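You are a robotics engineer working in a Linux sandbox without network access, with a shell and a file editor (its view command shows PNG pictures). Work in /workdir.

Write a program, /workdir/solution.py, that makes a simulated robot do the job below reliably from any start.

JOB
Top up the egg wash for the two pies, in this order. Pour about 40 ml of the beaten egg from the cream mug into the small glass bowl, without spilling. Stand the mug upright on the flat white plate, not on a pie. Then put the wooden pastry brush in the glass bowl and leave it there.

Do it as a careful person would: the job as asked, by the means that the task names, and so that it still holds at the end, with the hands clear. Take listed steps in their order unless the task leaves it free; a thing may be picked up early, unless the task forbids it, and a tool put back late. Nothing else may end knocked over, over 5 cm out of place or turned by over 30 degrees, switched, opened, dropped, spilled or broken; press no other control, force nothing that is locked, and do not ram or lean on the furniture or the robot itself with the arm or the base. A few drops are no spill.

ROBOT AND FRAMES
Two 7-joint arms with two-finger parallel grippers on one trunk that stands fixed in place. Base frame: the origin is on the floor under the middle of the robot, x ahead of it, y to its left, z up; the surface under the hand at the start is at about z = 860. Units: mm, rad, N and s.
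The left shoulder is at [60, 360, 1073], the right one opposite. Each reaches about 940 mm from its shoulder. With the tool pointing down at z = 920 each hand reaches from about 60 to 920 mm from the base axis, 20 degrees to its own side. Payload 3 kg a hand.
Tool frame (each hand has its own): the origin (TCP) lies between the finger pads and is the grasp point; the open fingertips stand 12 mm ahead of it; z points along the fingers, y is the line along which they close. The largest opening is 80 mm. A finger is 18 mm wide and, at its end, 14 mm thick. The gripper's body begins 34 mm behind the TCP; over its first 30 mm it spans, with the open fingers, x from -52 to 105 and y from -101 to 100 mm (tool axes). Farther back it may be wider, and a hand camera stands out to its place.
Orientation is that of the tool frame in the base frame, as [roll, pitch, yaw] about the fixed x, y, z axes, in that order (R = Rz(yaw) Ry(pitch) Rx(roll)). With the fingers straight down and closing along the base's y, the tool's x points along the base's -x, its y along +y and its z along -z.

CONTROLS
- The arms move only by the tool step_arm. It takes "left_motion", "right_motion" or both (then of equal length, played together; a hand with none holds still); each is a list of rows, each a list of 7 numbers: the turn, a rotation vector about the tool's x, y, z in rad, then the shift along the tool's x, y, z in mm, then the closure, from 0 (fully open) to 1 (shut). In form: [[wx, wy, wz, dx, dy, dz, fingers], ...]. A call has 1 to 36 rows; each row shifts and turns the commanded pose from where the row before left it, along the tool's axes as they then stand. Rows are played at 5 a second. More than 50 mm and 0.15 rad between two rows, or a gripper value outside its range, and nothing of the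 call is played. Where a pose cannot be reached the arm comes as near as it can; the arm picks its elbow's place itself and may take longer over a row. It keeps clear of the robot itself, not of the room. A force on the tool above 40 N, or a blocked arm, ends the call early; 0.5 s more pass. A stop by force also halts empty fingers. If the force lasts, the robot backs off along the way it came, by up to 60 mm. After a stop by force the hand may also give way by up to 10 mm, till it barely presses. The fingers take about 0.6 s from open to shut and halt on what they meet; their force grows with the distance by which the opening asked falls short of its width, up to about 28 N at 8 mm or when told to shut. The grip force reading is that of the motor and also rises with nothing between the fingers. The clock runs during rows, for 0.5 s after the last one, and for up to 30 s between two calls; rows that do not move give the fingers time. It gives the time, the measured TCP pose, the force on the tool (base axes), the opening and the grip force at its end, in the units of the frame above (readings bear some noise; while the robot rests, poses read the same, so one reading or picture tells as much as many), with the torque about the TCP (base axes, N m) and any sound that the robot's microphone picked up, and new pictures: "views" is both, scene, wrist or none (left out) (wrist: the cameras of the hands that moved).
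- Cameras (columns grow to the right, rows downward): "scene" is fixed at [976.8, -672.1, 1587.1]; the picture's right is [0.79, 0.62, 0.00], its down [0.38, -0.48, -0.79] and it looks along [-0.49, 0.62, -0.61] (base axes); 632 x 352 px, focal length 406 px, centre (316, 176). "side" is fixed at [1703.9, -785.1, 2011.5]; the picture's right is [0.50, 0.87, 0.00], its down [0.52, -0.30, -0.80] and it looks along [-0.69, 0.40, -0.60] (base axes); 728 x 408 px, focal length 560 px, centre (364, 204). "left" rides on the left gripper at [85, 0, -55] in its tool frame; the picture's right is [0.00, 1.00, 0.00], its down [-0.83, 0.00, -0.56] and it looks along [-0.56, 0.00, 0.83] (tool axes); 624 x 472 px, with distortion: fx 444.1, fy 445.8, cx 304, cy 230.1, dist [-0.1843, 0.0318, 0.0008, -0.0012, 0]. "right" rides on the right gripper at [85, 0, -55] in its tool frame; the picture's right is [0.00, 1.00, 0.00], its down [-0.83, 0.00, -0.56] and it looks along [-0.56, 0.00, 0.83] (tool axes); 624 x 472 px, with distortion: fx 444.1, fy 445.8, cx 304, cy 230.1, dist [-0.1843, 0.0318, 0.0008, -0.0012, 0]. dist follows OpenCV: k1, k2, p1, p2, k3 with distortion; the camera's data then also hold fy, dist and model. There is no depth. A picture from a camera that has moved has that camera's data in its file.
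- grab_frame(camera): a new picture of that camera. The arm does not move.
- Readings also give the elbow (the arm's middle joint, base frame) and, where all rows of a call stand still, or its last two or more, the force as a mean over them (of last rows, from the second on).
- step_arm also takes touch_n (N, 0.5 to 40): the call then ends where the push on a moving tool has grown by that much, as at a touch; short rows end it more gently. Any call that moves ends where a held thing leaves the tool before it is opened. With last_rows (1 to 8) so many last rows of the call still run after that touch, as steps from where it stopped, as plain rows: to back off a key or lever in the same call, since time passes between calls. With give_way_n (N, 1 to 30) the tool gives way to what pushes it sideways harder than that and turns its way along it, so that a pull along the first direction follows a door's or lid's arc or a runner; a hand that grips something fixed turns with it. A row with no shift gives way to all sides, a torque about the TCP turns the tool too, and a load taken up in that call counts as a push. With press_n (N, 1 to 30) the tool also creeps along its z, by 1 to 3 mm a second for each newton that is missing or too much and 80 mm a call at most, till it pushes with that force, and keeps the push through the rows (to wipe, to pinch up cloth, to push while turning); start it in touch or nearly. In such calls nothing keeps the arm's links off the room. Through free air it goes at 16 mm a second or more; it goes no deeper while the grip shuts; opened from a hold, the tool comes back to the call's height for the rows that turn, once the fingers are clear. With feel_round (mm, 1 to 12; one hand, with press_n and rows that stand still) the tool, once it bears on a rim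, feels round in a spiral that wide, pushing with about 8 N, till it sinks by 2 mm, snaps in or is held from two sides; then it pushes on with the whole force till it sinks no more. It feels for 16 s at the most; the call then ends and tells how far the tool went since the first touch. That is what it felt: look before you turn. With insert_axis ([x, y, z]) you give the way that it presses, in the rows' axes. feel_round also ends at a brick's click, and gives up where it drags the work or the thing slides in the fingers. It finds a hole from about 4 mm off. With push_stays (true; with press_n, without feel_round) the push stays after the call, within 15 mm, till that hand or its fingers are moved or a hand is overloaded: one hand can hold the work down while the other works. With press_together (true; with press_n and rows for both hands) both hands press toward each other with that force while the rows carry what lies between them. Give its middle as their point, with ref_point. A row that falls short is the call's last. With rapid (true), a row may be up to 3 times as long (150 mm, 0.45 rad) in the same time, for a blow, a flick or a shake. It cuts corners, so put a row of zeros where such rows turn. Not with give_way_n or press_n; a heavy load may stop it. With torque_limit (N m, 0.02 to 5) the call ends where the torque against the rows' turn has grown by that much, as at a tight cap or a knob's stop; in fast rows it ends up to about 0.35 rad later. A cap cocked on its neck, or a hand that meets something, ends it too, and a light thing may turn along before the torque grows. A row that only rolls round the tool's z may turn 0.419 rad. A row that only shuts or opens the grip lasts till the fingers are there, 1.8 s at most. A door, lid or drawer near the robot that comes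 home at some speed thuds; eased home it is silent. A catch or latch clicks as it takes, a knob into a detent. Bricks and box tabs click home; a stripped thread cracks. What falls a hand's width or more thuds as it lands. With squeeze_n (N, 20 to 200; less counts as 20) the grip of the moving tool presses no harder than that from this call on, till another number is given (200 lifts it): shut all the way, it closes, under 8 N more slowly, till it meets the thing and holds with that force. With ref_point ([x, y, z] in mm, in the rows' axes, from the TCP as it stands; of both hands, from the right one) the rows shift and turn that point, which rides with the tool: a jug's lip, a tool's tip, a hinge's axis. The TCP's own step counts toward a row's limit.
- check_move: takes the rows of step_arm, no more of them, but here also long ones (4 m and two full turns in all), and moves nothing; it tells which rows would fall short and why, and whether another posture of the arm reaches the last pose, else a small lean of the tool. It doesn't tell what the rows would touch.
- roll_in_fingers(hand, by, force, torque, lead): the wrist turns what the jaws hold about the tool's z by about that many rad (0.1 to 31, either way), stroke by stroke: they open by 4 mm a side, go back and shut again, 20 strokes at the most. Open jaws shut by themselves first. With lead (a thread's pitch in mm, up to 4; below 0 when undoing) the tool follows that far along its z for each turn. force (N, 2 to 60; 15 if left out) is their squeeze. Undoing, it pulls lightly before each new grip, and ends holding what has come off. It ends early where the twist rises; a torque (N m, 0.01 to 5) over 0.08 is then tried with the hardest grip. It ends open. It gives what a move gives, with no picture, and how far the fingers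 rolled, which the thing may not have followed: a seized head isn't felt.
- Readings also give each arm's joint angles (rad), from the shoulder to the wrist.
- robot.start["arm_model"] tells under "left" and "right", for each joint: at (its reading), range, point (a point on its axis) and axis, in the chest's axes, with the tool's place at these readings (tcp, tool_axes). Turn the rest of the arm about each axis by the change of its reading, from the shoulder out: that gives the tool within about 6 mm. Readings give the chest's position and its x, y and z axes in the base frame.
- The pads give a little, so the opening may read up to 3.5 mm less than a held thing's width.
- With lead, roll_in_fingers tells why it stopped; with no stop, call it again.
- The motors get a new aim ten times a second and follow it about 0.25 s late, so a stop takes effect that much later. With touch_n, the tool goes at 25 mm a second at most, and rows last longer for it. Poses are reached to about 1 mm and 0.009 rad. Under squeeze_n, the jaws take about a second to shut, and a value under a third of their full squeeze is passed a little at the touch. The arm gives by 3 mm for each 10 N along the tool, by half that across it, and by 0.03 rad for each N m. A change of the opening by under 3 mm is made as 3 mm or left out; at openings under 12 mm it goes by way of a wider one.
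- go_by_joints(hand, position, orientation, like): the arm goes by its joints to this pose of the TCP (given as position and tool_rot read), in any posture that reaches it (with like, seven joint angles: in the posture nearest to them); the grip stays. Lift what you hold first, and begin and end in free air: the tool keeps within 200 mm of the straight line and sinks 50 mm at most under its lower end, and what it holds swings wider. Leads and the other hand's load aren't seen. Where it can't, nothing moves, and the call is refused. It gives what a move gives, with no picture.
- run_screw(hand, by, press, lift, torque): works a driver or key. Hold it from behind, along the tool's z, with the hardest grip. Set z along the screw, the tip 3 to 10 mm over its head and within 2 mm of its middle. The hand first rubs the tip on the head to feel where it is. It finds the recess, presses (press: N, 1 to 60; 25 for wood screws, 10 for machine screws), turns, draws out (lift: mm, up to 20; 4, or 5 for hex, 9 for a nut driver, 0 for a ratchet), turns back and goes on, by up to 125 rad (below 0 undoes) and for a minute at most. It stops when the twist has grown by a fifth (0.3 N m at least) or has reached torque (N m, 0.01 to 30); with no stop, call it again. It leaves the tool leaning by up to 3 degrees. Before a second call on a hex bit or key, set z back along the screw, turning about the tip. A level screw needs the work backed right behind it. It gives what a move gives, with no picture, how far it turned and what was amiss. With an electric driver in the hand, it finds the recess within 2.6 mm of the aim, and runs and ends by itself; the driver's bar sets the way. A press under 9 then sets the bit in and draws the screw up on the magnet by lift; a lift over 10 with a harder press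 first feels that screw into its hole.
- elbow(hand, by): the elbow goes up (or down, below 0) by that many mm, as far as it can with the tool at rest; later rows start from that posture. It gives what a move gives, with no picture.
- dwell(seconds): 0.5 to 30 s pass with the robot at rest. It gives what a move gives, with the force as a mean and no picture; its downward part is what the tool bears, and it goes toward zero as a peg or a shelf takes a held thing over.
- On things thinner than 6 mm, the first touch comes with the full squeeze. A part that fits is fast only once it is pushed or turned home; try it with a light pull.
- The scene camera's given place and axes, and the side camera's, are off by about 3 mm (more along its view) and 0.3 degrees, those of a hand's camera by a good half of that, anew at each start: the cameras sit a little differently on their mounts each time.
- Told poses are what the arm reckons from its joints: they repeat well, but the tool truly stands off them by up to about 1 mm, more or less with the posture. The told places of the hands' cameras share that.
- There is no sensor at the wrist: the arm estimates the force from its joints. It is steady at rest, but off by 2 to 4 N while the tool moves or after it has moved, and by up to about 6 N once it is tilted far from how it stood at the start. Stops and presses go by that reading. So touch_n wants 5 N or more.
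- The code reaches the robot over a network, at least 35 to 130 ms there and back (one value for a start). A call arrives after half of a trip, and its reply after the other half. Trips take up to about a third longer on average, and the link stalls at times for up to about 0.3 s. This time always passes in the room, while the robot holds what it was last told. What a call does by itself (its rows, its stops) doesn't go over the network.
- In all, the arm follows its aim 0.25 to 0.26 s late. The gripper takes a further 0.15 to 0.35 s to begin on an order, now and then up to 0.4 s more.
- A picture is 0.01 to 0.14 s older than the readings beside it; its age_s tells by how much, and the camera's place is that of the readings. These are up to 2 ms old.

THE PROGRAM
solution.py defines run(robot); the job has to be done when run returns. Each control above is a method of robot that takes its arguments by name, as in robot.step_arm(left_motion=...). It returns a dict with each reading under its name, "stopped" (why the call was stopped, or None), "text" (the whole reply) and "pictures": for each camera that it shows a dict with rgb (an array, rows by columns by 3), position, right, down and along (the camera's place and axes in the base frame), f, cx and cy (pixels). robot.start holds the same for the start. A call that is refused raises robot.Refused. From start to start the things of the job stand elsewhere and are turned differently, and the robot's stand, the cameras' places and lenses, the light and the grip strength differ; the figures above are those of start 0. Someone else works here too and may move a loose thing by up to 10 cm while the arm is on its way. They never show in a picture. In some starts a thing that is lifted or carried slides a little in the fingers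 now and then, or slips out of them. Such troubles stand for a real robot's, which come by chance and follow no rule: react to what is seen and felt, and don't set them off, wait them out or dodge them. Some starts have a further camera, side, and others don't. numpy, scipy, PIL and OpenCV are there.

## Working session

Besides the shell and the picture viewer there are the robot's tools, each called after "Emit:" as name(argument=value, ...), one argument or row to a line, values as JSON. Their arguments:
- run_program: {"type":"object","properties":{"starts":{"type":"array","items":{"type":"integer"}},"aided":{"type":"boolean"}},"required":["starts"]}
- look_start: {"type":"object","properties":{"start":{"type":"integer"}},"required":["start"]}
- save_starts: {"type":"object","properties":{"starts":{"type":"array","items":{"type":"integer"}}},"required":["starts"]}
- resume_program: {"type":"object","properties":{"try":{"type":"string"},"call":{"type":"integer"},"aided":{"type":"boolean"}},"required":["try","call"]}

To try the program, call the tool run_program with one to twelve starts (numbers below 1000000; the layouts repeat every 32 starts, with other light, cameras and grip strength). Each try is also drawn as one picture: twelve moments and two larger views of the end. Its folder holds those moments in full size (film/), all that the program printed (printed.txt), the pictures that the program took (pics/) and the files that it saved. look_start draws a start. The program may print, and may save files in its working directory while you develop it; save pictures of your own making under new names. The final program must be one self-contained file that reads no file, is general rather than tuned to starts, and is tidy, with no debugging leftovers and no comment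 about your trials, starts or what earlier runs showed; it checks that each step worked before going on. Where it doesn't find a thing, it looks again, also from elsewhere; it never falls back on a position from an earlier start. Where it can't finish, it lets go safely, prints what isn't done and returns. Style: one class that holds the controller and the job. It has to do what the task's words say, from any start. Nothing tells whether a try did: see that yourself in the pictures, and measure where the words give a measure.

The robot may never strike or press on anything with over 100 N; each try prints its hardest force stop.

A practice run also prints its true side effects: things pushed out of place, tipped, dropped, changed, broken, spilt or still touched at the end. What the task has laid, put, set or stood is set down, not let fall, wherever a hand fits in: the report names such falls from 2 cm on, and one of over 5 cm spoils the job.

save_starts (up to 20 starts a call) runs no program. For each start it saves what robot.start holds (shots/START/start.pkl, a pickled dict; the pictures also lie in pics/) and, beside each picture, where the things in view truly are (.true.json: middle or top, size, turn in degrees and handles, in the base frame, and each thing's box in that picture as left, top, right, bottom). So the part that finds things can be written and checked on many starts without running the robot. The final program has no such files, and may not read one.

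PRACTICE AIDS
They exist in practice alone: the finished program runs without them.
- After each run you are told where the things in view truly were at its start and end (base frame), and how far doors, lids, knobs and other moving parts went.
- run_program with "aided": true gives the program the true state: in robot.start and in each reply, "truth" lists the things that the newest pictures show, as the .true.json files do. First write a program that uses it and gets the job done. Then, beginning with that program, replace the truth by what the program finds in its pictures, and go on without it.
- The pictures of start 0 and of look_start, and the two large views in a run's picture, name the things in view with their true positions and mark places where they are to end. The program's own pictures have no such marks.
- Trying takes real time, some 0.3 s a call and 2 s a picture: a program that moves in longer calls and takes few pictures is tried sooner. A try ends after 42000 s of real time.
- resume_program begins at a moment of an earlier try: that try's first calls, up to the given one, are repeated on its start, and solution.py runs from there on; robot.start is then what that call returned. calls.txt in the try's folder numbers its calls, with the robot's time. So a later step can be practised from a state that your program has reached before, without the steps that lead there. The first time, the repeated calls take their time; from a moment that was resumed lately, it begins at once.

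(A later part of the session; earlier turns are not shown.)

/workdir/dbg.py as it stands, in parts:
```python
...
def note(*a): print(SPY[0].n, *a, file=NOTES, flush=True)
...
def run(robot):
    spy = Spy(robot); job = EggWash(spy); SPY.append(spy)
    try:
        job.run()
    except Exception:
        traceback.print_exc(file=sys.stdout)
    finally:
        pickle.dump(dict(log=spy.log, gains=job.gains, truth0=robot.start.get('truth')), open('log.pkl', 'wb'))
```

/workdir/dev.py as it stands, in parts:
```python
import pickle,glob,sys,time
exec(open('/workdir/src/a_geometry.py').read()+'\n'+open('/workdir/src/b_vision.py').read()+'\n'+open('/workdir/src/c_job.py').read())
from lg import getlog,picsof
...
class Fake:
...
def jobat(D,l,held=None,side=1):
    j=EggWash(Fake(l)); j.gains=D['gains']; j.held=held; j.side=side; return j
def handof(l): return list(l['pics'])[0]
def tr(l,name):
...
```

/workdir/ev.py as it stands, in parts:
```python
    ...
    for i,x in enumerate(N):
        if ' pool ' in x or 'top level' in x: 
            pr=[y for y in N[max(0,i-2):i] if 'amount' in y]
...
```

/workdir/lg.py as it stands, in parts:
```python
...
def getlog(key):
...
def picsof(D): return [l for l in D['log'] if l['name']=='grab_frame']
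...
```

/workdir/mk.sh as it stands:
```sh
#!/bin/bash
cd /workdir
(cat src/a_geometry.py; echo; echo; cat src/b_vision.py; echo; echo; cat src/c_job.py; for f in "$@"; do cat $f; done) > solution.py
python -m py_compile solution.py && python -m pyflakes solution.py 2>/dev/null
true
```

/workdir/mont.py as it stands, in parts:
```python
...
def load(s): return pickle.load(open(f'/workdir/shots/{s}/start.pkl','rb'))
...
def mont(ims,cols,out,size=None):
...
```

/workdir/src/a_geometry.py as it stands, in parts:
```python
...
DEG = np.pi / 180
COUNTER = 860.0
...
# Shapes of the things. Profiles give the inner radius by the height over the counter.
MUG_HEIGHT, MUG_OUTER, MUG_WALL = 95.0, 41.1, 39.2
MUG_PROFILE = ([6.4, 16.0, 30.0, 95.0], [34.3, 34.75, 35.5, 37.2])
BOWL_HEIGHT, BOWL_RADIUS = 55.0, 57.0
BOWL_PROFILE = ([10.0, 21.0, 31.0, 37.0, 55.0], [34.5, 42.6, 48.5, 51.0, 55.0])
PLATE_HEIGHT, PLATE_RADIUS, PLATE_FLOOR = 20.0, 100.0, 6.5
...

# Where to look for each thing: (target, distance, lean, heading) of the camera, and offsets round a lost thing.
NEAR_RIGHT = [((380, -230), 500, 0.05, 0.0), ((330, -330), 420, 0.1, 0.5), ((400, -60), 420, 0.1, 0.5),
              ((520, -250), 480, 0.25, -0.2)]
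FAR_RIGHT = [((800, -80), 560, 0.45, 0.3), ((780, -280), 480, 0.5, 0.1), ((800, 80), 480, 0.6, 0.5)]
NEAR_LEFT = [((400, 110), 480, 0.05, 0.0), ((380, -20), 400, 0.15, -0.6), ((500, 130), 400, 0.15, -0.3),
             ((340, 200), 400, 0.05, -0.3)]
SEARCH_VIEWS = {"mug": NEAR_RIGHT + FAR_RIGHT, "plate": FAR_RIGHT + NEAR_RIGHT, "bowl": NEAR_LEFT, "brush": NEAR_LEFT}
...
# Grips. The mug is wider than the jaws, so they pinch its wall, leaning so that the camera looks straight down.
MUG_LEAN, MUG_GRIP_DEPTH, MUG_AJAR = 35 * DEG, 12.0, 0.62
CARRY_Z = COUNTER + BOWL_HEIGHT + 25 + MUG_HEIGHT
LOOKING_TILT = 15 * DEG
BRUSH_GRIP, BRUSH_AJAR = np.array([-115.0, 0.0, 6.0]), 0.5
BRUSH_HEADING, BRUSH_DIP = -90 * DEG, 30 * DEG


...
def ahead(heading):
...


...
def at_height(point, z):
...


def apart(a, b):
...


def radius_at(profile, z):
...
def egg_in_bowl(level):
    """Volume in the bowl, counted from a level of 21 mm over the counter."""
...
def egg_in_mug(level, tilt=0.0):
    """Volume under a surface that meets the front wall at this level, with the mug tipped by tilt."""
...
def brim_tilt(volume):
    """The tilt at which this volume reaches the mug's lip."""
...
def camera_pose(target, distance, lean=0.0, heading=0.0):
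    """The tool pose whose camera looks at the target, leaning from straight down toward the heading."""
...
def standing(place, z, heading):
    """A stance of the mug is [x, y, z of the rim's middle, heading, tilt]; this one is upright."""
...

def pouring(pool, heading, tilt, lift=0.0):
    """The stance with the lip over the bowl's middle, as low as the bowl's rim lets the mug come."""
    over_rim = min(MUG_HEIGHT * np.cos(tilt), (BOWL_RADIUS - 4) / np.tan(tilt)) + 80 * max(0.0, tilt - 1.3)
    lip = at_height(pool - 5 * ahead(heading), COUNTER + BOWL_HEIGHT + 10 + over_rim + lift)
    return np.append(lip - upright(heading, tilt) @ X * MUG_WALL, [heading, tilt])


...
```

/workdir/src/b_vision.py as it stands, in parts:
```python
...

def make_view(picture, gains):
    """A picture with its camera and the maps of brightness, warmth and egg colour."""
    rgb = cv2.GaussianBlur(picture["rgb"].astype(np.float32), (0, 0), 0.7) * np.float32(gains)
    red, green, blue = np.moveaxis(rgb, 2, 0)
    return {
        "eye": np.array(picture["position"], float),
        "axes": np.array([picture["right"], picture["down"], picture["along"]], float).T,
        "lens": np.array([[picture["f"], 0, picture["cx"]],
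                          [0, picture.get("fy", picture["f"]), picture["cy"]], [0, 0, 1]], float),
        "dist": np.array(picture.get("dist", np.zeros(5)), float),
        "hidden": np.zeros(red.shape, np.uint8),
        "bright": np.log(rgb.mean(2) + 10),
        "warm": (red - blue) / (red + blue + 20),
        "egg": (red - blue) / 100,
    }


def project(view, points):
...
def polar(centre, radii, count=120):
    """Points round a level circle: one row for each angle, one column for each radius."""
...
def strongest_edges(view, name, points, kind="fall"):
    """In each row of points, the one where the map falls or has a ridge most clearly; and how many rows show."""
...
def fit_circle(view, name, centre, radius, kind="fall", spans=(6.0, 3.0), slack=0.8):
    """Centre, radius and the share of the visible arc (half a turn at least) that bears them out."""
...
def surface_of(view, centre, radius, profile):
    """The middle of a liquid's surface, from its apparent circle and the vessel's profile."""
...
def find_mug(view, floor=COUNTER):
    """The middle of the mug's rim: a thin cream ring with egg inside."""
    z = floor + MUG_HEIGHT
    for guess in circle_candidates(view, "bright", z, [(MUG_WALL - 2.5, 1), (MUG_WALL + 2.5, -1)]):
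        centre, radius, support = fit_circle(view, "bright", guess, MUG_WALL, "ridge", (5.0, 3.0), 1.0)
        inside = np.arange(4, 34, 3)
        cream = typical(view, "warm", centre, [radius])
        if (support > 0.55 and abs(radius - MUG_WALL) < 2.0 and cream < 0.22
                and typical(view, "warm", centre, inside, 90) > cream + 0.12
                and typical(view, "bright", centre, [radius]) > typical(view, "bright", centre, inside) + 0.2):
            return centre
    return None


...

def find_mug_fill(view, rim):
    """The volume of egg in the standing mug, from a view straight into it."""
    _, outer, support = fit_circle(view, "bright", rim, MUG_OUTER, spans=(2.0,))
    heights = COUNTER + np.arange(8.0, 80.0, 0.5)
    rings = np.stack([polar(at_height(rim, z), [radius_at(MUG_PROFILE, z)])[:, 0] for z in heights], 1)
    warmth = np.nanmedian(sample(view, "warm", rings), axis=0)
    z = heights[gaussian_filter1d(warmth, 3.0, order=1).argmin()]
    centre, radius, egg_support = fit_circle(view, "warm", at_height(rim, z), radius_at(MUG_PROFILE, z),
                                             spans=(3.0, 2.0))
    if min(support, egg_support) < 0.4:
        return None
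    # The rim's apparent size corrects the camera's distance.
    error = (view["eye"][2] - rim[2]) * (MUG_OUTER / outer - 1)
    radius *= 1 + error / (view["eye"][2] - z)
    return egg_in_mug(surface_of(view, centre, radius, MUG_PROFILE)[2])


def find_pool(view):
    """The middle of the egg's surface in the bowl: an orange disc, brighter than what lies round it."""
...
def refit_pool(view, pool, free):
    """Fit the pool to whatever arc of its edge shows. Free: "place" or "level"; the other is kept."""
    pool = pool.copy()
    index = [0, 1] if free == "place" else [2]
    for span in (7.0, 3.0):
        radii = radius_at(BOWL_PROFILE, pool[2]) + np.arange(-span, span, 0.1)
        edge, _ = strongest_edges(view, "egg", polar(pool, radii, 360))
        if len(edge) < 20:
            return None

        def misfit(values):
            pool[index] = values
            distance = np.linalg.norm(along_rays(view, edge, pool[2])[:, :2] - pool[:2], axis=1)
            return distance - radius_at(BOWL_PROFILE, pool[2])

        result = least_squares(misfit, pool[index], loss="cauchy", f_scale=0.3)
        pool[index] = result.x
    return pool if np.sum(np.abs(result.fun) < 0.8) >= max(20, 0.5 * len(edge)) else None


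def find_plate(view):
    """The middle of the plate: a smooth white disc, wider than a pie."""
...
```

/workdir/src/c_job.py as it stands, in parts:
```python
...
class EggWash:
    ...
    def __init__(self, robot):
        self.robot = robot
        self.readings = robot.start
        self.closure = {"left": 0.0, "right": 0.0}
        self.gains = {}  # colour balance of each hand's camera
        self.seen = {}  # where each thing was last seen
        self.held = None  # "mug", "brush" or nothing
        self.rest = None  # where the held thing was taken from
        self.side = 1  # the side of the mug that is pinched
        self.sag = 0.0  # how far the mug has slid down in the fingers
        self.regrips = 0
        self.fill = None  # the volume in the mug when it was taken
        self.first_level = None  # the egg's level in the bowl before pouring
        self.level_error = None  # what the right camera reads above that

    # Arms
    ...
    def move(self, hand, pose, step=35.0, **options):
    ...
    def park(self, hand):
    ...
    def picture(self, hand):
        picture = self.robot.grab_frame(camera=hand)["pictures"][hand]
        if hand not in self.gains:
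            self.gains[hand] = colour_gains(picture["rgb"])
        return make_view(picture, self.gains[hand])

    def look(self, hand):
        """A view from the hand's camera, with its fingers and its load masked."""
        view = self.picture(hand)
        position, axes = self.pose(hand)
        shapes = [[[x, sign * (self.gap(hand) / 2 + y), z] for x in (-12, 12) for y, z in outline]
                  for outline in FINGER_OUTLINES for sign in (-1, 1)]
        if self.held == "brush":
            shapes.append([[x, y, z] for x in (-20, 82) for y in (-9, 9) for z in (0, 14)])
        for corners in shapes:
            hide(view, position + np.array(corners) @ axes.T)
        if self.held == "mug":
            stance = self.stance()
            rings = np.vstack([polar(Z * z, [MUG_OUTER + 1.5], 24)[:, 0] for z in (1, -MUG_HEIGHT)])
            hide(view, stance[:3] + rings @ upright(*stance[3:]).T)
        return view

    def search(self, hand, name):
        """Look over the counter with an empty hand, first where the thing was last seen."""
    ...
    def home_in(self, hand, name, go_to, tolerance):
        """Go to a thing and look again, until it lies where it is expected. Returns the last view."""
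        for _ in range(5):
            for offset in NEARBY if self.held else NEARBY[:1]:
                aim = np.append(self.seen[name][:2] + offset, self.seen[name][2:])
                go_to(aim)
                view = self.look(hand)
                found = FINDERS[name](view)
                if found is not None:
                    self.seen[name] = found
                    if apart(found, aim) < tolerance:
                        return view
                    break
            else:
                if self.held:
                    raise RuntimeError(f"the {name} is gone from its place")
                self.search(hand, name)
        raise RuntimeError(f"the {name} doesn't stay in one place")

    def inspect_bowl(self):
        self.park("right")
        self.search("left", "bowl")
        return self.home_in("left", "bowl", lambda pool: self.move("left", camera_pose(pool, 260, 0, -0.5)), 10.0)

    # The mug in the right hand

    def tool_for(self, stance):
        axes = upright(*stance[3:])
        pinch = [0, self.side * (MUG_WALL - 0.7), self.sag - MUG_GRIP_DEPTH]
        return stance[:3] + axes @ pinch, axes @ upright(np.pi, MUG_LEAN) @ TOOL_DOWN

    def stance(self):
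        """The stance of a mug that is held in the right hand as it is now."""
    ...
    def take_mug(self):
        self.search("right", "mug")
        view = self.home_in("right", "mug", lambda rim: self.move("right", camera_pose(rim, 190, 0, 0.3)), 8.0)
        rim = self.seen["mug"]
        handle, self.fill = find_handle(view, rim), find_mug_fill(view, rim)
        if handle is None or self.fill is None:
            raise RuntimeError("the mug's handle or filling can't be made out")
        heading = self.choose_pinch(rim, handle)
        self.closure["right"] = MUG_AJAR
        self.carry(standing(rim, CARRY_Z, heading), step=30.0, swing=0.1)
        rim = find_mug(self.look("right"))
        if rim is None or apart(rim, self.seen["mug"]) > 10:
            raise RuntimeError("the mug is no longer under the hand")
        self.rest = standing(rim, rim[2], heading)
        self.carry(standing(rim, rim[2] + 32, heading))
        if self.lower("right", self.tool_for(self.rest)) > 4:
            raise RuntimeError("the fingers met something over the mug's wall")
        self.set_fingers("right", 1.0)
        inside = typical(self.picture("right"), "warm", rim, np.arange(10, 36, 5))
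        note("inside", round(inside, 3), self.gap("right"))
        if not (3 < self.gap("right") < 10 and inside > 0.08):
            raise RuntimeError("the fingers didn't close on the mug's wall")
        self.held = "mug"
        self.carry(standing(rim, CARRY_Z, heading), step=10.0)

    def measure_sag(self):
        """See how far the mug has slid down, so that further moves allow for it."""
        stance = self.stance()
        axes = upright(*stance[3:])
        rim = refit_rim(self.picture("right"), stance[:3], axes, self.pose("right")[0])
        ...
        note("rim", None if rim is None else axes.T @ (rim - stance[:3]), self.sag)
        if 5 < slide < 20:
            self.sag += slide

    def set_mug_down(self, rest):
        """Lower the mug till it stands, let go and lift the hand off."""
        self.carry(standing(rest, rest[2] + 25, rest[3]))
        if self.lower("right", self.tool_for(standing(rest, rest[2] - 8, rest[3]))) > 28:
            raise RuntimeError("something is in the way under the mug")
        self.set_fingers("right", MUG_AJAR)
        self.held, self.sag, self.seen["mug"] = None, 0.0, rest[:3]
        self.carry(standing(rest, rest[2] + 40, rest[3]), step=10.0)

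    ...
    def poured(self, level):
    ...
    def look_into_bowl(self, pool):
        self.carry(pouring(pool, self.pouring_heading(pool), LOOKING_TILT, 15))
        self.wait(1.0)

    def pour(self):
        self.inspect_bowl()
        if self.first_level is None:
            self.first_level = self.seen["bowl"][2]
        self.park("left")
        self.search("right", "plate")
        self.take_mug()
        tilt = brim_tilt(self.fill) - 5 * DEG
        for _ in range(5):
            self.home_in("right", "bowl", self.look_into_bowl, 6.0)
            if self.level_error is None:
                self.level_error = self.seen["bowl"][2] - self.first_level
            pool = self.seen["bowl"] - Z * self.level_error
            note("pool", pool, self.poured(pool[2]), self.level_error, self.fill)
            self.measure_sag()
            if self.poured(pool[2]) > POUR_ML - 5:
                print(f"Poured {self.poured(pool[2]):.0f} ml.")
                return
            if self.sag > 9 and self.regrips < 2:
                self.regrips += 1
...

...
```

```bash
cd /workdir; cat > t9.py <<'E'
from dev import *
D=getlog('022_start39')
for l in picsof(D):
    b=tr(l,'glass bowl'); m=tr(l,'mug')
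    if b and m and 20<l['n']<112:
        j=jobat(D,l,side=-1); s=j.stance()
        print(l['n'],b['centre'],b['foot_top_z'],b['tilt'],'| mug',m['centre'],m['foot_top_z'],m['tilt'],m['handles'],'st',np.round(s[:3],1),round(s[3]/DEG),round(s[4]/DEG,1),l['rd']['right_ft_force'])
print(b)
E
python t9.py | awk 'NR%2==1'; ls runs/022_start39/film
```

```text
22 [471.0, 67.0, 887.0] [860.0, 915.0] 0 | mug [374.0, -239.0, 908.0] [860.0, 955.0] 0 [[337.0, -278.0, 915.0]] st [ 386.6 -229.3  955.7] 151 -0.0 [-1.2, -1.6, 2.3]
29 [471.0, 67.0, 887.0] [860.0, 915.0] 0 | mug [426.0, 78.0, 988.0] [932.0, 1043.0] 8 [[439.0, 130.0, 992.0]] st [ 428.4   64.7 1042.1] 360 14.8 [1.2, 1.5, -6.2]
34 [472.0, 67.0, 887.0] [860.0, 915.0] 0 | mug [408.0, 80.0, 953.0] [883.0, 1024.0] 52 [[421.0, 133.0, 947.0]] st [446.8  66.6 990.1] 360 58.8 [-0.2, -1.9, -2.5]
38 [472.0, 67.0, 887.0] [860.0, 915.0] 0 | mug [408.0, 80.0, 952.0] [882.0, 1023.0] 54 [[421.0, 132.0, 946.0]] st [448.1  66.  988.2] 360 60.4 [-1.2, -2.5, -2.5]
42 [472.0, 67.0, 887.0] [860.0, 915.0] 0 | mug [408.0, 80.0, 952.0] [883.0, 1022.0] 56 [[420.0, 133.0, 946.0]] st [449.1  66.7 986.3] 360 62.7 [0.1, -2.6, -3.2]
46 [472.0, 67.0, 887.0] [860.0, 915.0] 0 | mug [409.0, 80.0, 953.0] [884.0, 1023.0] 58 [[421.0, 133.0, 946.0]] st [451.   66.6 986. ] 360 64.5 [0.1, -3.0, -2.4]
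50 [472.0, 67.0, 887.0] [860.0, 915.0] 0 | mug [409.0, 80.0, 952.0] [883.0, 1021.0] 60 [[421.0, 132.0, 945.0]] st [452.5  66.2 983.9] 360 66.8 [0.2, -2.4, -2.5]
54 [472.0, 67.0, 887.0] [860.0, 915.0] 0 | mug [407.0, 80.0, 952.0] [884.0, 1021.0] 62 [[418.0, 132.0, 944.0]] st [452.1  66.9 981.3] 360 68.8 [-0.3, -2.6, -3.1]
58 [472.0, 67.0, 887.0] [860.0, 915.0] 0 | mug [408.0, 81.0, 953.0] [885.0, 1020.0] 64 [[419.0, 133.0, 944.0]] st [453.6  66.9 981. ] 360 70.9 [-0.2, -1.9, -2.3]
62 [472.0, 67.0, 887.0] [860.0, 915.0] 0 | mug [409.0, 80.0, 953.0] [886.0, 1020.0] 66 [[420.0, 133.0, 944.0]] st [455.1  66.7 979.1] 360 73.0 [-0.8, -1.3, -2.3]
66 [472.0, 67.0, 887.0] [860.0, 915.0] 0 | mug [409.0, 79.0, 953.0] [887.0, 1019.0] 68 [[419.0, 132.0, 944.0]] st [456.5  65.4 977.3] 360 75.2 [-1.0, -1.5, -2.4]
70 [472.0, 67.0, 887.0] [860.0, 915.0] 0 | mug [410.0, 80.0, 956.0] [892.0, 1021.0] 70 [[421.0, 132.0, 947.0]] st [459.2  65.9 979.1] 360 77.2 [-0.8, -1.6, -2.4]
74 [472.0, 67.0, 887.0] [860.0, 915.0] 0 | mug [411.0, 80.0, 959.0] [895.0, 1022.0] 72 [[421.0, 132.0, 949.0]] st [459.8  66.4 979.6] 360 79.1 [-1.1, -1.8, -2.8]
80 [474.0, 67.0, 887.0] [860.0, 915.0] 0 | mug [426.0, 80.0, 987.0] [931.0, 1042.0] 8 [[440.0, 132.0, 991.0]] st [ 429.5   66.4 1041.2] 360 15.1 [1.8, 0.6, -6.0]
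85 [475.0, 67.0, 887.0] [860.0, 915.0] 0 | mug [412.0, 80.0, 953.0] [888.0, 1019.0] 69 [[423.0, 133.0, 944.0]] st [459.3  66.5 977.6] 360 75.4 [-1.2, -1.0, -2.0]
89 [475.0, 67.0, 887.0] [860.0, 915.0] 0 | mug [414.0, 80.0, 955.0] [890.0, 1021.0] 70 [[424.0, 133.0, 946.0]] st [461.5  66.3 978.7] 360 76.4 [-0.9, -0.7, -2.0]
93 [475.0, 67.0, 887.0] [860.0, 915.0] 0 | mug [414.0, 80.0, 957.0] [893.0, 1022.0] 71 [[425.0, 132.0, 948.0]] st [462.3  65.  979.4] 360 77.8 [-1.3, -1.9, -1.9]
97 [475.0, 67.0, 887.0] [860.0, 915.0] 0 | mug [413.0, 80.0, 959.0] [895.0, 1023.0] 72 [[424.0, 132.0, 949.0]] st [462.3  66.2 980.2] 360 78.6 [-1.6, -1.9, -2.2]
101 [475.0, 67.0, 887.0] [860.0, 915.0] 0 | mug [414.0, 81.0, 959.0] [895.0, 1023.0] 73 [[425.0, 133.0, 949.0]] st [463.6  66.6 980.5] 360 79.2 [-2.1, -1.4, -1.8]
105 [475.0, 67.0, 887.0] [860.0, 915.0] 0 | mug [414.0, 80.0, 960.0] [897.0, 1024.0] 73 [[424.0, 132.0, 950.0]] st [464.   66.3 980.9] 360 80.0 [-1.2, -1.4, -1.8]
111 [477.0, 67.0, 887.0] [860.0, 915.0] 0 | mug [429.0, 80.0, 987.0] [932.0, 1043.0] 8 [[443.0, 132.0, 992.0]] st [ 431.8   65.8 1042.1] 360 14.8 [1.3, 0.8, -6.9]
00_0s.png
01_14s.png
02_24s.png
03_44s.png
04_55s.png
05_68s.png
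06_86s.png
07_100s.png
08_115s.png
09_130s.png
10_145s.png
11_158s.png
```

```bash
cd /workdir; cat > t10.py <<'E'
from dev import *
key,side=sys.argv[1],int(sys.argv[2]); ns=list(map(int,sys.argv[3:]))
D=getlog(key); ims=[]; surface=None
N=open(sorted(glob.glob('runs/'+key))[-1]+'/notes.txt').read()
import re
base=np.array(list(map(float,re.search(r'base \[(.*?)\]',N).group(1).split())))
surface=base
for l in picsof(D):
    if 'trickle' not in l['tag']: continue
    if l['n']>max(ns): break
    j=jobat(D,l,'mug',side); view=j.look('right')
    s=refit_pool(view,surface,'level')
    if l['n'] in ns:
        im=l['pics']['right']['rgb'].copy(); pool=surface if s is None else s
        for span,col in ((7,(255,0,0)),(3,(0,160,0))):
            radii=radius_at(BOWL_PROFILE,pool[2])+np.arange(-span,span,0.1)
            e,v=strongest_edges(view,'egg',polar(pool,radii,360))
            for p in project(view,e): cv2.circle(im,tuple(np.int32(p)),2 if span==7 else 1,col,-1)
            print(l['n'],span,len(e),v,s)
        for p in project(view,polar(pool,[radius_at(BOWL_PROFILE,pool[2])],180)[:,0]): cv2.circle(im,tuple(np.int32(p)),1,(0,0,255),-1)
        im[view['hidden']>0]//=2
        ims.append(im[:260])
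    if s is not None: surface=s
mont(ims,2,'v/a.png',(936,390))
E
python t10.py 022_start39 -1 50 70 72 74
```

```text
50 7 158 158 [472.    66.8  880.53]
50 3 166 166 [472.    66.8  880.53]
70 7 142 142 [472.    66.8  885.26]
70 3 147 147 [472.    66.8  885.26]
72 7 139 139 [472.   66.8 885.7]
72 3 143 143 [472.   66.8 885.7]
74 7 137 137 None
74 3 142 142 None
```

View /workdir/v/a.png

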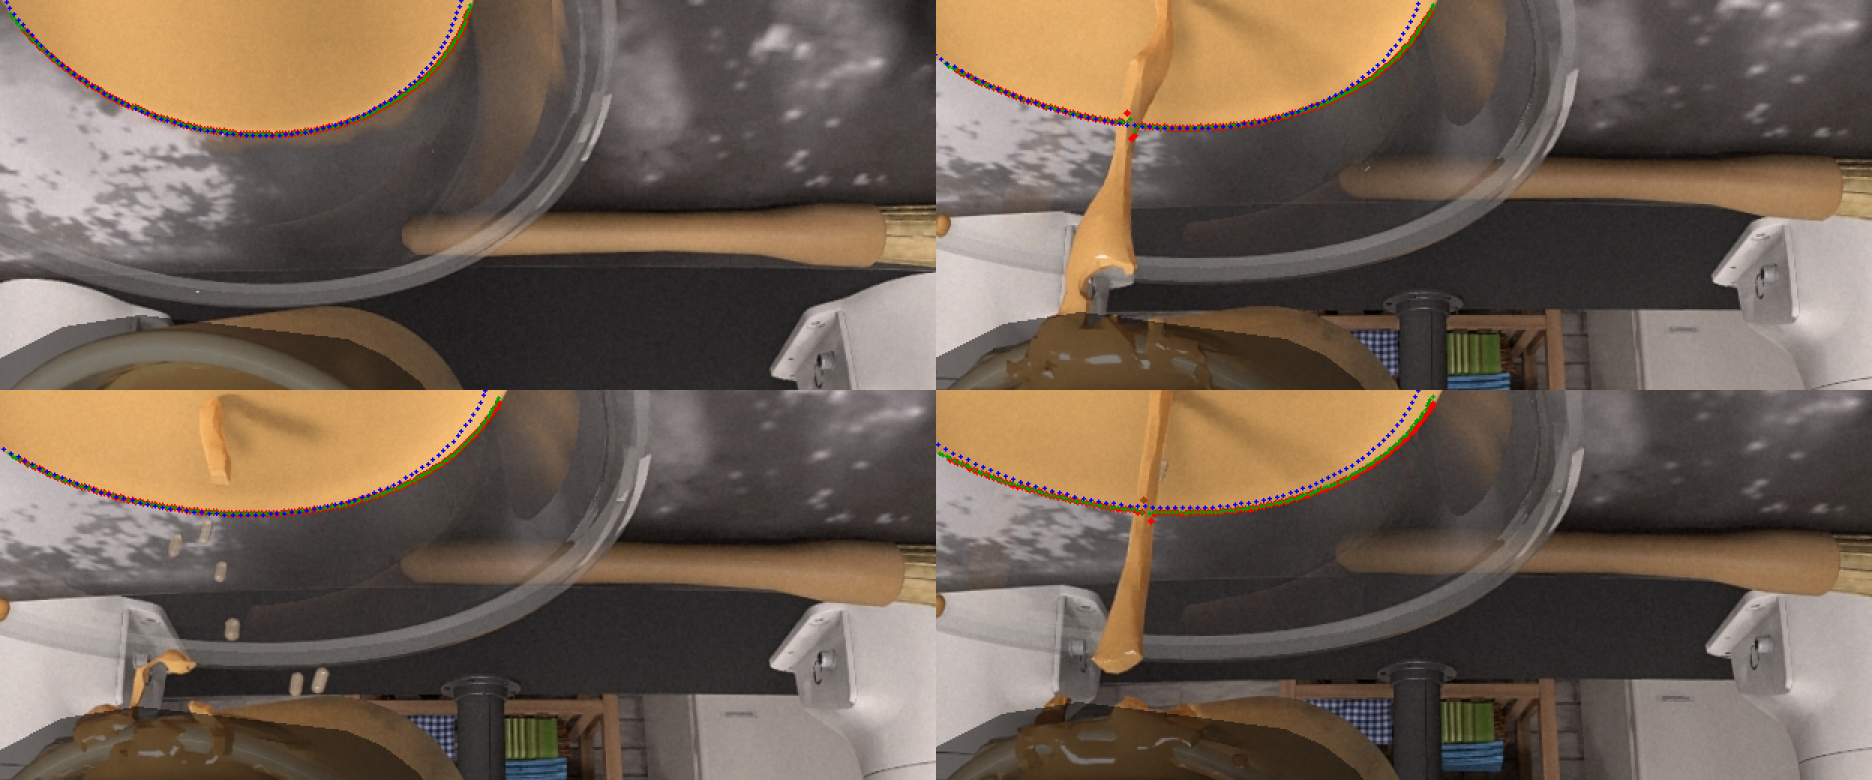

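```bash
cd /workdir; cat > t11.py <<'E'
from dev import *
import re
OUT=39.97
res=[]
for run in sorted(glob.glob('runs/01[345]_*')+glob.glob('runs/022_*')):
    if run.endswith('37') or run.endswith('014_start16'): continue
    D=pickle.load(open(run+'/log.pkl','rb')); P=picsof(D)
    l=[l for l in P if l['tag']=='pour/take_mug/home_in/look'][-1]
    view=jobat(D,l).look('right'); t=tr(l,'mug')
    g=at_height(np.array(t['centre'])-15*ahead(np.array(t['yaw']*DEG)),955)
    c,r,s=fit_circle(view,"bright",g,38.3,"ridge",(5.0,3.0),1.0); _,ro,so=fit_circle(view,"bright",c,r+1.7,spans=(2.0,))
    err=(view['eye'][2]-955)*(OUT/ro-1)
    def cal(v): v['eye']=v['eye']-v['axes'][:,2]*err; return v
    cal(view)
    ce,re_,se=fit_circle(view,'warm',at_height(c,890),35,spans=(4.0,2.0))
    l0=[l for l in P if l['tag']=='pour/take_mug'][-1]; j=jobat(D,l0); t=tr(l0,'mug')
    side=min((1,-1),key=lambda s:(setattr(j,'side',s),apart(j.stance(),t['centre']))[1])
    pools=[];series=[];surface=None
    for l in P:
        if l['n']<l0['n']: continue
        if l['tag']=='pour/home_in/look':
            p=find_pool(cal(jobat(D,l,'mug',side).look('right'))); pools.append(p); surface=None
        if l['tag']=='pour/trickle/look' and len(pools)==1:
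            j=jobat(D,l,'mug',side); v=cal(j.look('right'))
            if surface is None: surface=refit_pool(v,pools[0],'place'); base=surface-pools[0]
            else:
                s=refit_pool(v,surface,'level')
                if s is not None: surface=s
                series.append((j.stance()[4]/DEG,np.nan if s is None else egg_in_bowl(s[2])-egg_in_bowl(pools[0][2])))
    series=np.array(series)
    fin=egg_in_bowl(pools[1][2])-egg_in_bowl(pools[0][2])
    print(run[5:],'side %2d err %4.1f'%(side,err),'r890 %.2f'%re_,'lev0 %.2f'%pools[0][2],'base',np.round(base[:2],1),'last',np.round(series[-4:,1],1),'tilt %.1f'%series[-1,0],'final %.1f'%fin,'d %.1f'%(fin-series[-1,1]))
    res.append((run,side,err,re_,pools,series,fin))
pickle.dump(res,open('t11.pkl','wb'))
E
python t11.py
```

```text
Traceback (most recent call last):
  File "/workdir/t11.py", line 16, in <module>
    l0=[l for l in P if l['tag']=='pour/take_mug'][-1]; j=jobat(D,l0); t=tr(l0,'mug')
       ~~~~~~~~~~~~~~~~~~~~~~~~~~~~~~~~~~~~~~~~~~~^^^^
IndexError: list index out of range
```

```bash
cd /workdir; sed -i "s/l0=\[l for l in P if l\['tag'\]=='pour\/take_mug'\]\[-1\]/l0=[l for l in P if l['tag'].startswith('pour\/take_mug')][-1]/; s/glob.glob('runs\/01\[345\]_\*')/glob.glob('runs\/01[45]_*')/" t11.py; python t11.py
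```

```text
014_start13 side  1 err  1.7 r890 35.09 lev0 880.88 base [-1.2  0.1] last [34.2 38.7 42.6 44.4] tilt 73.1 final 38.4 d -6.0
014_start14 side -1 err -2.3 r890 34.69 lev0 880.58 base [-1.1  0.3] last [37.5 42.1 43.8 46.4] tilt 75.9 final 41.2 d -5.2
014_start15 side -1 err  1.8 r890 34.52 lev0 880.84 base [-0.7 -0. ] last [35.9 40.3 42.4 44.4] tilt 76.3 final 40.6 d -3.8
014_start17 side  1 err  0.3 r890 35.47 lev0 880.82 base [-1.7 -1. ] last [30.6 37.3 41.  45.9] tilt 72.6 final 36.8 d -9.1
014_start18 side  1 err -2.9 r890 35.46 lev0 880.82 base [-0.6 -0.9] last [31.6 35.7 41.4 44.9] tilt 72.3 final 38.7 d -6.2
014_start19 side  1 err -0.7 r890 34.87 lev0 880.88 base [-0.9 -0.4] last [33.1 37.6 39.4 45.2] tilt 73.0 final 40.5 d -4.7
014_start20 side  1 err  1.2 r890 34.73 lev0 880.70 base [-0.8 -0.8] last [33.3 38.9 41.7 43.9] tilt 75.0 final 39.3 d -4.7
014_start21 side -1 err  0.3 r890 35.76 lev0 880.86 base [-1.1 -0.1] last [32.3 37.3 42.4 44.8] tilt 69.7 final 39.3 d -5.5
014_start22 side  1 err -1.3 r890 35.02 lev0 880.70 base [-0.9  0. ] last [42.5 43.  44.3 44.8] tilt 73.7 final 42.1 d -2.6
015_start16 side -1 err  0.9 r890 34.92 lev0 880.66 base [-0.4 -0.1] last [39.1 41.6 42.8 47.3] tilt 75.2 final 41.1 d -6.2
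015_start23 side -1 err -3.2 r890 34.27 lev0 880.82 base [-1.   0.7] last [39.7 42.3 45.2 46.4] tilt 76.4 final 39.6 d -6.8
015_start24 side  1 err -2.5 r890 34.90 lev0 880.76 base [-1.2 -0.8] last [38.1 43.3 45.6 47.2] tilt 74.2 final 40.5 d -6.7
015_start25 side -1 err -1.6 r890 34.37 lev0 880.68 base [-0.9 -0.6] last [42.8 42.5 45.3 47.1] tilt 77.0 final 43.7 d -3.4
015_start26 side -1 err -1.5 r890 34.33 lev0 880.96 base [-1.4  0.2] last [35.4 41.  42.6 46.2] tilt 75.8 final 37.5 d -8.8
015_start27 side  1 err -1.1 r890 35.15 lev0 880.74 base [-1.2 -0.8] last [38.1 41.5 44.2 45.5] tilt 72.0 final 41.4 d -4.0
015_start28 side  1 err  0.4 r890 35.48 lev0 880.68 base [-0.9 -0.6] last [36.  43.2 44.5 45.6] tilt 77.7 final 40.4 d -5.3
015_start29 side -1 err  1.4 r890 35.55 lev0 880.86 base [-1.2  0.1] last [32.2 35.6 35.6 45.3] tilt 70.9 final 37.9 d -7.5
022_start30 side -1 err -0.8 r890 35.03 lev0 880.62 base [-0.5 -0. ] last [37.6 41.2 43.4 46.1] tilt 73.9 final 43.3 d -2.8
022_start31 side -1 err  0.3 r890 35.13 lev0 880.80 base [-1.1 -0. ] last [35.2 40.5 43.2 45.3] tilt 72.7 final 40.5 d -4.8
022_start32 side  1 err -3.1 r890 35.55 lev0 880.88 base [-1.2 -0.8] last [35.8 39.8 44.7 47.5] tilt 70.2 final 38.7 d -8.8
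022_start33 side  1 err  0.5 r890 34.39 lev0 880.82 base [-1.9 -0.8] last [36.7 41.8 44.5 45.5] tilt 76.2 final 37.1 d -8.5
022_start36 side  1 err  2.2 r890 34.65 lev0 880.90 base [-0.9 -0.2] last [36.  37.6 42.2 44.8] tilt 74.2 final 39.4 d -5.4
022_start38 side  1 err  0.6 r890 35.08 lev0 880.96 base [-0.9 -0.5] last [37.4 39.7 44.2 45.6] tilt 75.5 final 39.3 d -6.4
022_start39 side -1 err -5.4 r890 35.02 lev0 880.96 base [-0.4 -0.1] last [20.3 25.7 28.3 34.1] tilt 79.1 final 32.4 d -1.6
022_start40 side -1 err  1.0 r890 35.08 lev0 880.70 base [-1.3 -0.3] last [35.7 39.4 42.7 45.6] tilt 74.0 final 40.2 d -5.5
022_start41 side -1 err  2.1 r890 35.71 lev0 880.72 base [-0.5 -0.3] last [30.2 36.  38.7 45.2] tilt 70.2 final 38.8 d -6.4
022_start42 side  1 err  2.4 r890 35.69 lev0 880.96 base [-1.  -0.6] last [32.9 40.5 42.5 45.8] tilt 69.7 final 37.7 d -8.1
022_start43 side -1 err  2.1 r890 34.49 lev0 880.70 base [-0.8  0.4] last [35.1 41.1 42.7 43.8] tilt 78.2 final 39.6 d -4.2
```

```bash
cd /workdir; cp -r src src_v1; python - <<'E'
def sub(path, pairs):
    s=open(path).read()
    for a,b in pairs:
        assert s.count(a)==1,(path,a,s.count(a))
        s=s.replace(a,b)
    open(path,'w').write(s)
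sub('src/a_geometry.py',[
("MUG_HEIGHT, MUG_OUTER, MUG_WALL = 95.0, 41.1, 39.2","MUG_HEIGHT, MUG_OUTER, MUG_WALL = 95.0, 40.0, 38.3"),
("[34.3, 34.75, 35.5, 37.2]","[33.4, 33.8, 34.5, 36.4]"),
("35 * DEG, 12.0, 0.62","35 * DEG, 16.5, 0.62"),
("LOOKING_TILT = 15 * DEG\n","""LOOKING_TILT = 15 * DEG
# The lip's height over the bowl's rim by the tilt, with room for a mug that hangs askew in the pinch.
LIP_HEIGHTS = (np.array([35, 45, 55, 65, 70, 75, 80, 88]) * DEG, [118, 95, 65, 43, 35, 29, 27, 31])
"""),
('''def pouring(pool, heading, tilt, lift=0.0):
    """The stance with the lip over the bowl's middle, as low as the bowl's rim lets the mug come."""
    over_rim = min(MUG_HEIGHT * np.cos(tilt), (BOWL_RADIUS - 4) / np.tan(tilt)) + 80 * max(0.0, tilt - 1.3)
    lip = at_height(pool - 5 * ahead(heading), COUNTER + BOWL_HEIGHT + 10 + over_rim + lift)
''','''def pouring(pool, heading, tilt):
    """The stance with the lip over the bowl's middle."""
    lip = at_height(pool - 5 * ahead(heading), COUNTER + BOWL_HEIGHT + np.interp(tilt, *LIP_HEIGHTS))
'''),
("tilts))\n\n\n\n\n","tilts))\n\n\n"),
])
sub('src/b_vision.py',[
('''def make_view(picture, gains):
    """A picture with its camera and the maps of brightness, warmth and egg colour."""''',
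'''def make_view(picture, gains, setback):
    """A picture with its camera, set back along its view, and the maps of brightness, warmth and egg colour."""'''),
('''np.array(picture["position"], float),''','''np.array(picture["position"], float) - setback * np.array(picture["along"], float),'''),
("abs(radius - MUG_WALL) < 2.0 and","abs(radius - MUG_WALL) < 3.0 and"),
('''def find_mug_fill(view, rim):
    """The volume of egg in the standing mug, from a view straight into it."""
    _, outer, support = fit_circle(view, "bright", rim, MUG_OUTER, spans=(2.0,))
''','''def find_setback(view, rim):
    """How much farther the camera is from the mug's rim than it is said to be, by the rim's apparent size."""
    _, crest, _ = fit_circle(view, "bright", rim, MUG_WALL, "ridge", (5.0, 3.0), 1.0)
    _, outer, support = fit_circle(view, "bright", rim, crest + MUG_OUTER - MUG_WALL, spans=(2.0,))
    return (view["eye"][2] - rim[2]) * (MUG_OUTER / outer - 1) if support > 0.4 else None


def find_mug_fill(view, rim):
    """The volume of egg in the standing mug, from a view straight into it."""
'''),
('''    centre, radius, egg_support = fit_circle(view, "warm", at_height(rim, z), radius_at(MUG_PROFILE, z),
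                                             spans=(3.0, 2.0))
    if min(support, egg_support) < 0.4:
        return None
    # The rim's apparent size corrects the camera's distance.
    error = (view["eye"][2] - rim[2]) * (MUG_OUTER / outer - 1)
    radius *= 1 + error / (view["eye"][2] - z)
    return egg_in_mug(surface_of(view, centre, radius, MUG_PROFILE)[2])
''','''    centre, radius, support = fit_circle(view, "warm", at_height(rim, z), radius_at(MUG_PROFILE, z), spans=(3.0, 2.0))
    return egg_in_mug(surface_of(view, centre, radius, MUG_PROFILE)[2]) if support > 0.4 else None
'''),
("np.abs(result.fun) < 0.8) >= max(20","np.abs(result.fun) < 1.2) >= max(20"),
("heading)\n\n\n\n\ndef find_leaning","heading)\n\n\ndef find_leaning"),
])
sub('src/c_job.py',[
('''        self.gains = {}  # colour balance of each hand's camera
''','''        self.gains = {}  # colour balance of each hand's camera
        self.setback = {}  # how far a camera sits behind its told place, once that is measured
'''),
('''        self.level_error = None  # what the right camera reads above that
''',''),
("make_view(picture, self.gains[hand])","make_view(picture, self.gains[hand], self.setback.get(hand, 0.0))"),
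('''raise RuntimeError(f"the {name} doesn't stay in one place")''','''raise RuntimeError(f"the {name} can't be pinned down from close by")'''),
('''    def inspect_bowl(self):
        self.park("right")
        self.search("left", "bowl")
        return self.home_in("left", "bowl", lambda pool: self.move("left", camera_pose(pool, 260, 0, -0.5)), 10.0)

''',''),
("[0, self.side * (MUG_WALL - 0.7), self.sag - MUG_GRIP_DEPTH]","[0, self.side * MUG_WALL, self.sag - MUG_GRIP_DEPTH]"),
('''        rim = self.seen["mug"]
        handle, self.fill''','''        rim = self.seen["mug"]
        if "right" not in self.setback:
            setback = find_setback(view, rim)
            if setback is None:
                raise RuntimeError("the mug's rim can't be made out")
            self.setback["right"] = setback
            view = self.look("right")
            note("setback", setback)
        handle, self.fill'''),
("standing(rim, rim[2] + 32, heading)","standing(rim, rim[2] + 38, heading)"),
("if 5 < slide < 20:","if 3 < slide < 20:"),
("standing(rest, rest[2] + 25, rest[3])","standing(rest, rest[2] + 35, rest[3])"),
("rest[3]))) > 28:","rest[3]))) > 32:"),
("standing(rest, rest[2] + 40, rest[3])","standing(rest, rest[2] + 45, rest[3])"),
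("LOOKING_TILT, 15))","LOOKING_TILT))"),
('''        self.inspect_bowl()
        if self.first_level is None:
            self.first_level = self.seen["bowl"][2]
        self.park("left")
''','''        self.park("right")
        self.search("left", "bowl")
        self.park("left")
'''),
("brim_tilt(self.fill) - 5 * DEG","brim_tilt(self.fill) - 4 * DEG"),
('''            if self.level_error is None:
                self.level_error = self.seen["bowl"][2] - self.first_level
            pool = self.seen["bowl"] - Z * self.level_error
            note("pool", pool, self.poured(pool[2]), self.level_error, self.fill)
''','''            pool = self.seen["bowl"]
            if self.first_level is None:
                self.first_level = pool[2]
            note("pool", pool, self.poured(pool[2]), self.fill)
'''),
("self.sag > 9 and","self.sag > 12 and"),
('''        self.inspect_bowl()
        note("top level", self.seen["bowl"], self.poured(self.seen["bowl"][2]))
''','''        self.search("left", "bowl")
'''),
])
E
sed -i 's/gains=job.gains, /gains=job.gains, setback=job.setback, /' dbg.py; sed -i "s/j.gains=D\['gains'\]; /j.gains=D['gains']; j.setback=dict(D.get('setback',{})); /" dev.py
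cat > t12.py <<'E'
from dev import *
R=pickle.load(open('t11.pkl','rb'))
for run,side,err,r,pools,series,fin in R:
    D=pickle.load(open(run+'/log.pkl','rb')); P=picsof(D)
    l=[l for l in P if l['tag']=='pour/take_mug/home_in/look'][-1]
    j=jobat(D,l); v=j.look('right'); rim=find_mug(v); sb=find_setback(v,rim); j.setback['right']=sb; v=j.look('right'); fill=find_mug_fill(v,rim)
    on=series[np.argmax(series[:,1]>4),0]
    pl=[]
    for l in P:
        if l['tag'] in('pour/search/look','stand_mug/home_in/look','stand_mug/look'):
            j=jobat(D,l); j.setback['right']=0 if l['tag'].startswith('pour') else sb; v=j.look('right'); c=find_plate(v)
            pl.append(np.nan if c is None else fit_circle(v,'bright',c,PLATE_RADIUS,spans=(8.,4.),slack=1.5)[1])
    print(run[5:],'sb %4.1f fill %5.1f brim %.1f onset-brim %4.1f end-brim(rest) %4.1f'%(sb,fill,brim_tilt(fill)/DEG,on-brim_tilt(fill)/DEG,series[-1,0]-brim_tilt(fill-fin)/DEG),'plate r',np.array(pl))
E
python t12.py; ./mk.sh dbg.py
```

```text
Traceback (most recent call last):
  File "/workdir/t12.py", line 11, in <module>
    j=jobat(D,l); j.setback['right']=0 if l['tag'].startswith('pour') else sb; v=j.look('right'); c=find_plate(v)
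                                                                                 ~~~~~~^^^^^^^^^
  File "<string>", line 563, in look
  File "<string>", line 556, in picture
KeyError: 'right'
```

```bash
cd /workdir; sed -i "s/if l\['tag'\] in('pour\/search\/look','stand_mug\/home_in\/look','stand_mug\/look'):/if l['tag'] in('pour\/search\/look','stand_mug\/home_in\/look','stand_mug\/look') and handof(l)=='right':/" t12.py; python t12.py 2>&1 | tail -30; grep -n "def run" -A3 solution.py | head
```

```text
014_start13 sb  1.8 fill  98.4 brim 61.9 onset-brim  3.1 end-brim(rest)  3.8 plate r [ 99.92    nan 100.39]
014_start14 sb -2.1 fill  89.6 brim 63.5 onset-brim  2.9 end-brim(rest)  4.1 plate r [100.34    nan  99.92]
014_start15 sb  2.0 fill  85.9 brim 64.2 onset-brim  1.7 end-brim(rest)  3.8 plate r [ 99.37    nan 100.29]
014_start17 sb  0.4 fill 107.1 brim 60.4 onset-brim  4.8 end-brim(rest)  5.4 plate r [99.95   nan 99.88]
014_start18 sb -2.8 fill 106.7 brim 60.5 onset-brim  4.8 end-brim(rest)  4.6 plate r [100.98    nan 100.34]
014_start19 sb -0.6 fill  93.5 brim 62.8 onset-brim  1.3 end-brim(rest)  2.2 plate r [100.37    nan 100.47]
014_start20 sb  1.4 fill  90.6 brim 63.3 onset-brim  2.0 end-brim(rest)  3.8 plate r [100.08    nan 100.42]
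014_start21 sb  0.4 fill 113.3 brim 59.4 onset-brim  1.3 end-brim(rest)  3.2 plate r [100.56    nan    nan 100.23]
014_start22 sb -1.1 fill  97.0 brim 62.2 onset-brim  1.5 end-brim(rest)  3.3 plate r [100.21    nan 100.25]
015_start16 sb  1.1 fill  95.0 brim 62.5 onset-brim  4.1 end-brim(rest)  4.6 plate r [100.      nan  99.99]
015_start23 sb -3.1 fill  80.6 brim 65.2 onset-brim  2.8 end-brim(rest)  2.8 plate r [101.12 100.27  99.99]
015_start24 sb -2.3 fill  94.3 brim 62.7 onset-brim  3.2 end-brim(rest)  3.5 plate r [100.95    nan 100.35]
015_start25 sb -1.4 fill  82.7 brim 64.8 onset-brim  2.5 end-brim(rest)  3.0 plate r [100.22    nan 100.21]
015_start26 sb -1.3 fill  82.0 brim 64.9 onset-brim  2.8 end-brim(rest)  3.1 plate r [100.62    nan 100.31]
015_start27 sb -0.9 fill  99.8 brim 61.7 onset-brim  1.5 end-brim(rest)  2.4 plate r [100.52    nan 100.43]
015_start28 sb  0.6 fill 107.2 brim 60.4 onset-brim  9.7 end-brim(rest)  9.8 plate r [100.2  100.13    nan  99.94]
015_start29 sb  1.6 fill 108.8 brim 60.1 onset-brim  2.6 end-brim(rest)  3.9 plate r [ 99.73    nan 100.29]
022_start30 sb -0.7 fill  97.2 brim 62.1 onset-brim  2.5 end-brim(rest)  3.3 plate r [ 99.95    nan 100.05]
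022_start31 sb  0.4 fill  99.5 brim 61.8 onset-brim  2.5 end-brim(rest)  3.2 plate r [100.13    nan 100.  ]
022_start32 sb -2.9 fill 108.4 brim 60.2 onset-brim  2.5 end-brim(rest)  2.9 plate r [101.42    nan    nan 100.2 ]
022_start33 sb  0.6 fill  83.0 brim 64.7 onset-brim  3.0 end-brim(rest)  3.8 plate r [ 99.9     nan 100.08]
022_start36 sb  2.3 fill  88.6 brim 63.7 onset-brim  2.1 end-brim(rest)  2.5 plate r [ 99.93    nan 100.25]
022_start38 sb  0.7 fill  98.3 brim 61.9 onset-brim  5.5 end-brim(rest)  6.0 plate r [100.63 100.72 100.53]
022_start39 sb -5.2 fill  96.8 brim 62.2 onset-brim  9.4 end-brim(rest) 10.7 plate r [101.43    nan 100.82]
022_start40 sb  1.2 fill  98.3 brim 61.9 onset-brim  2.8 end-brim(rest)  4.3 plate r [100.09    nan 100.11]
022_start41 sb  2.3 fill 112.3 brim 59.5 onset-brim  3.0 end-brim(rest)  3.6 plate r [ 99.46    nan 100.24]
022_start42 sb  2.6 fill 111.7 brim 59.6 onset-brim  3.0 end-brim(rest)  3.3 plate r [ 99.88    nan 100.57]
022_start43 sb  2.2 fill  85.1 brim 64.4 onset-brim  5.1 end-brim(rest)  5.7 plate r [ 99.73    nan 100.18]
898:    def run(self):
899-        steps = [("pouring 40 ml of egg into the bowl", self.pour),
900-                 ("standing the mug on the plate", self.stand_mug),
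901-                 ("putting the brush in the bowl", self.place_brush)]
--
909:def run(robot):
910-    EggWash(robot).run()
911-
912-
--
```

```bash
cd /workdir; sed -i 's/\[MUG_OUTER + 1.5\]/[MUG_OUTER + 3]/' src/c_job.py; ./mk.sh dbg.py; sed -i "s/ or 'top level' in x/ or 'setback' in x or ' rim ' in x/" ev.py
```

```text
(no output)
```

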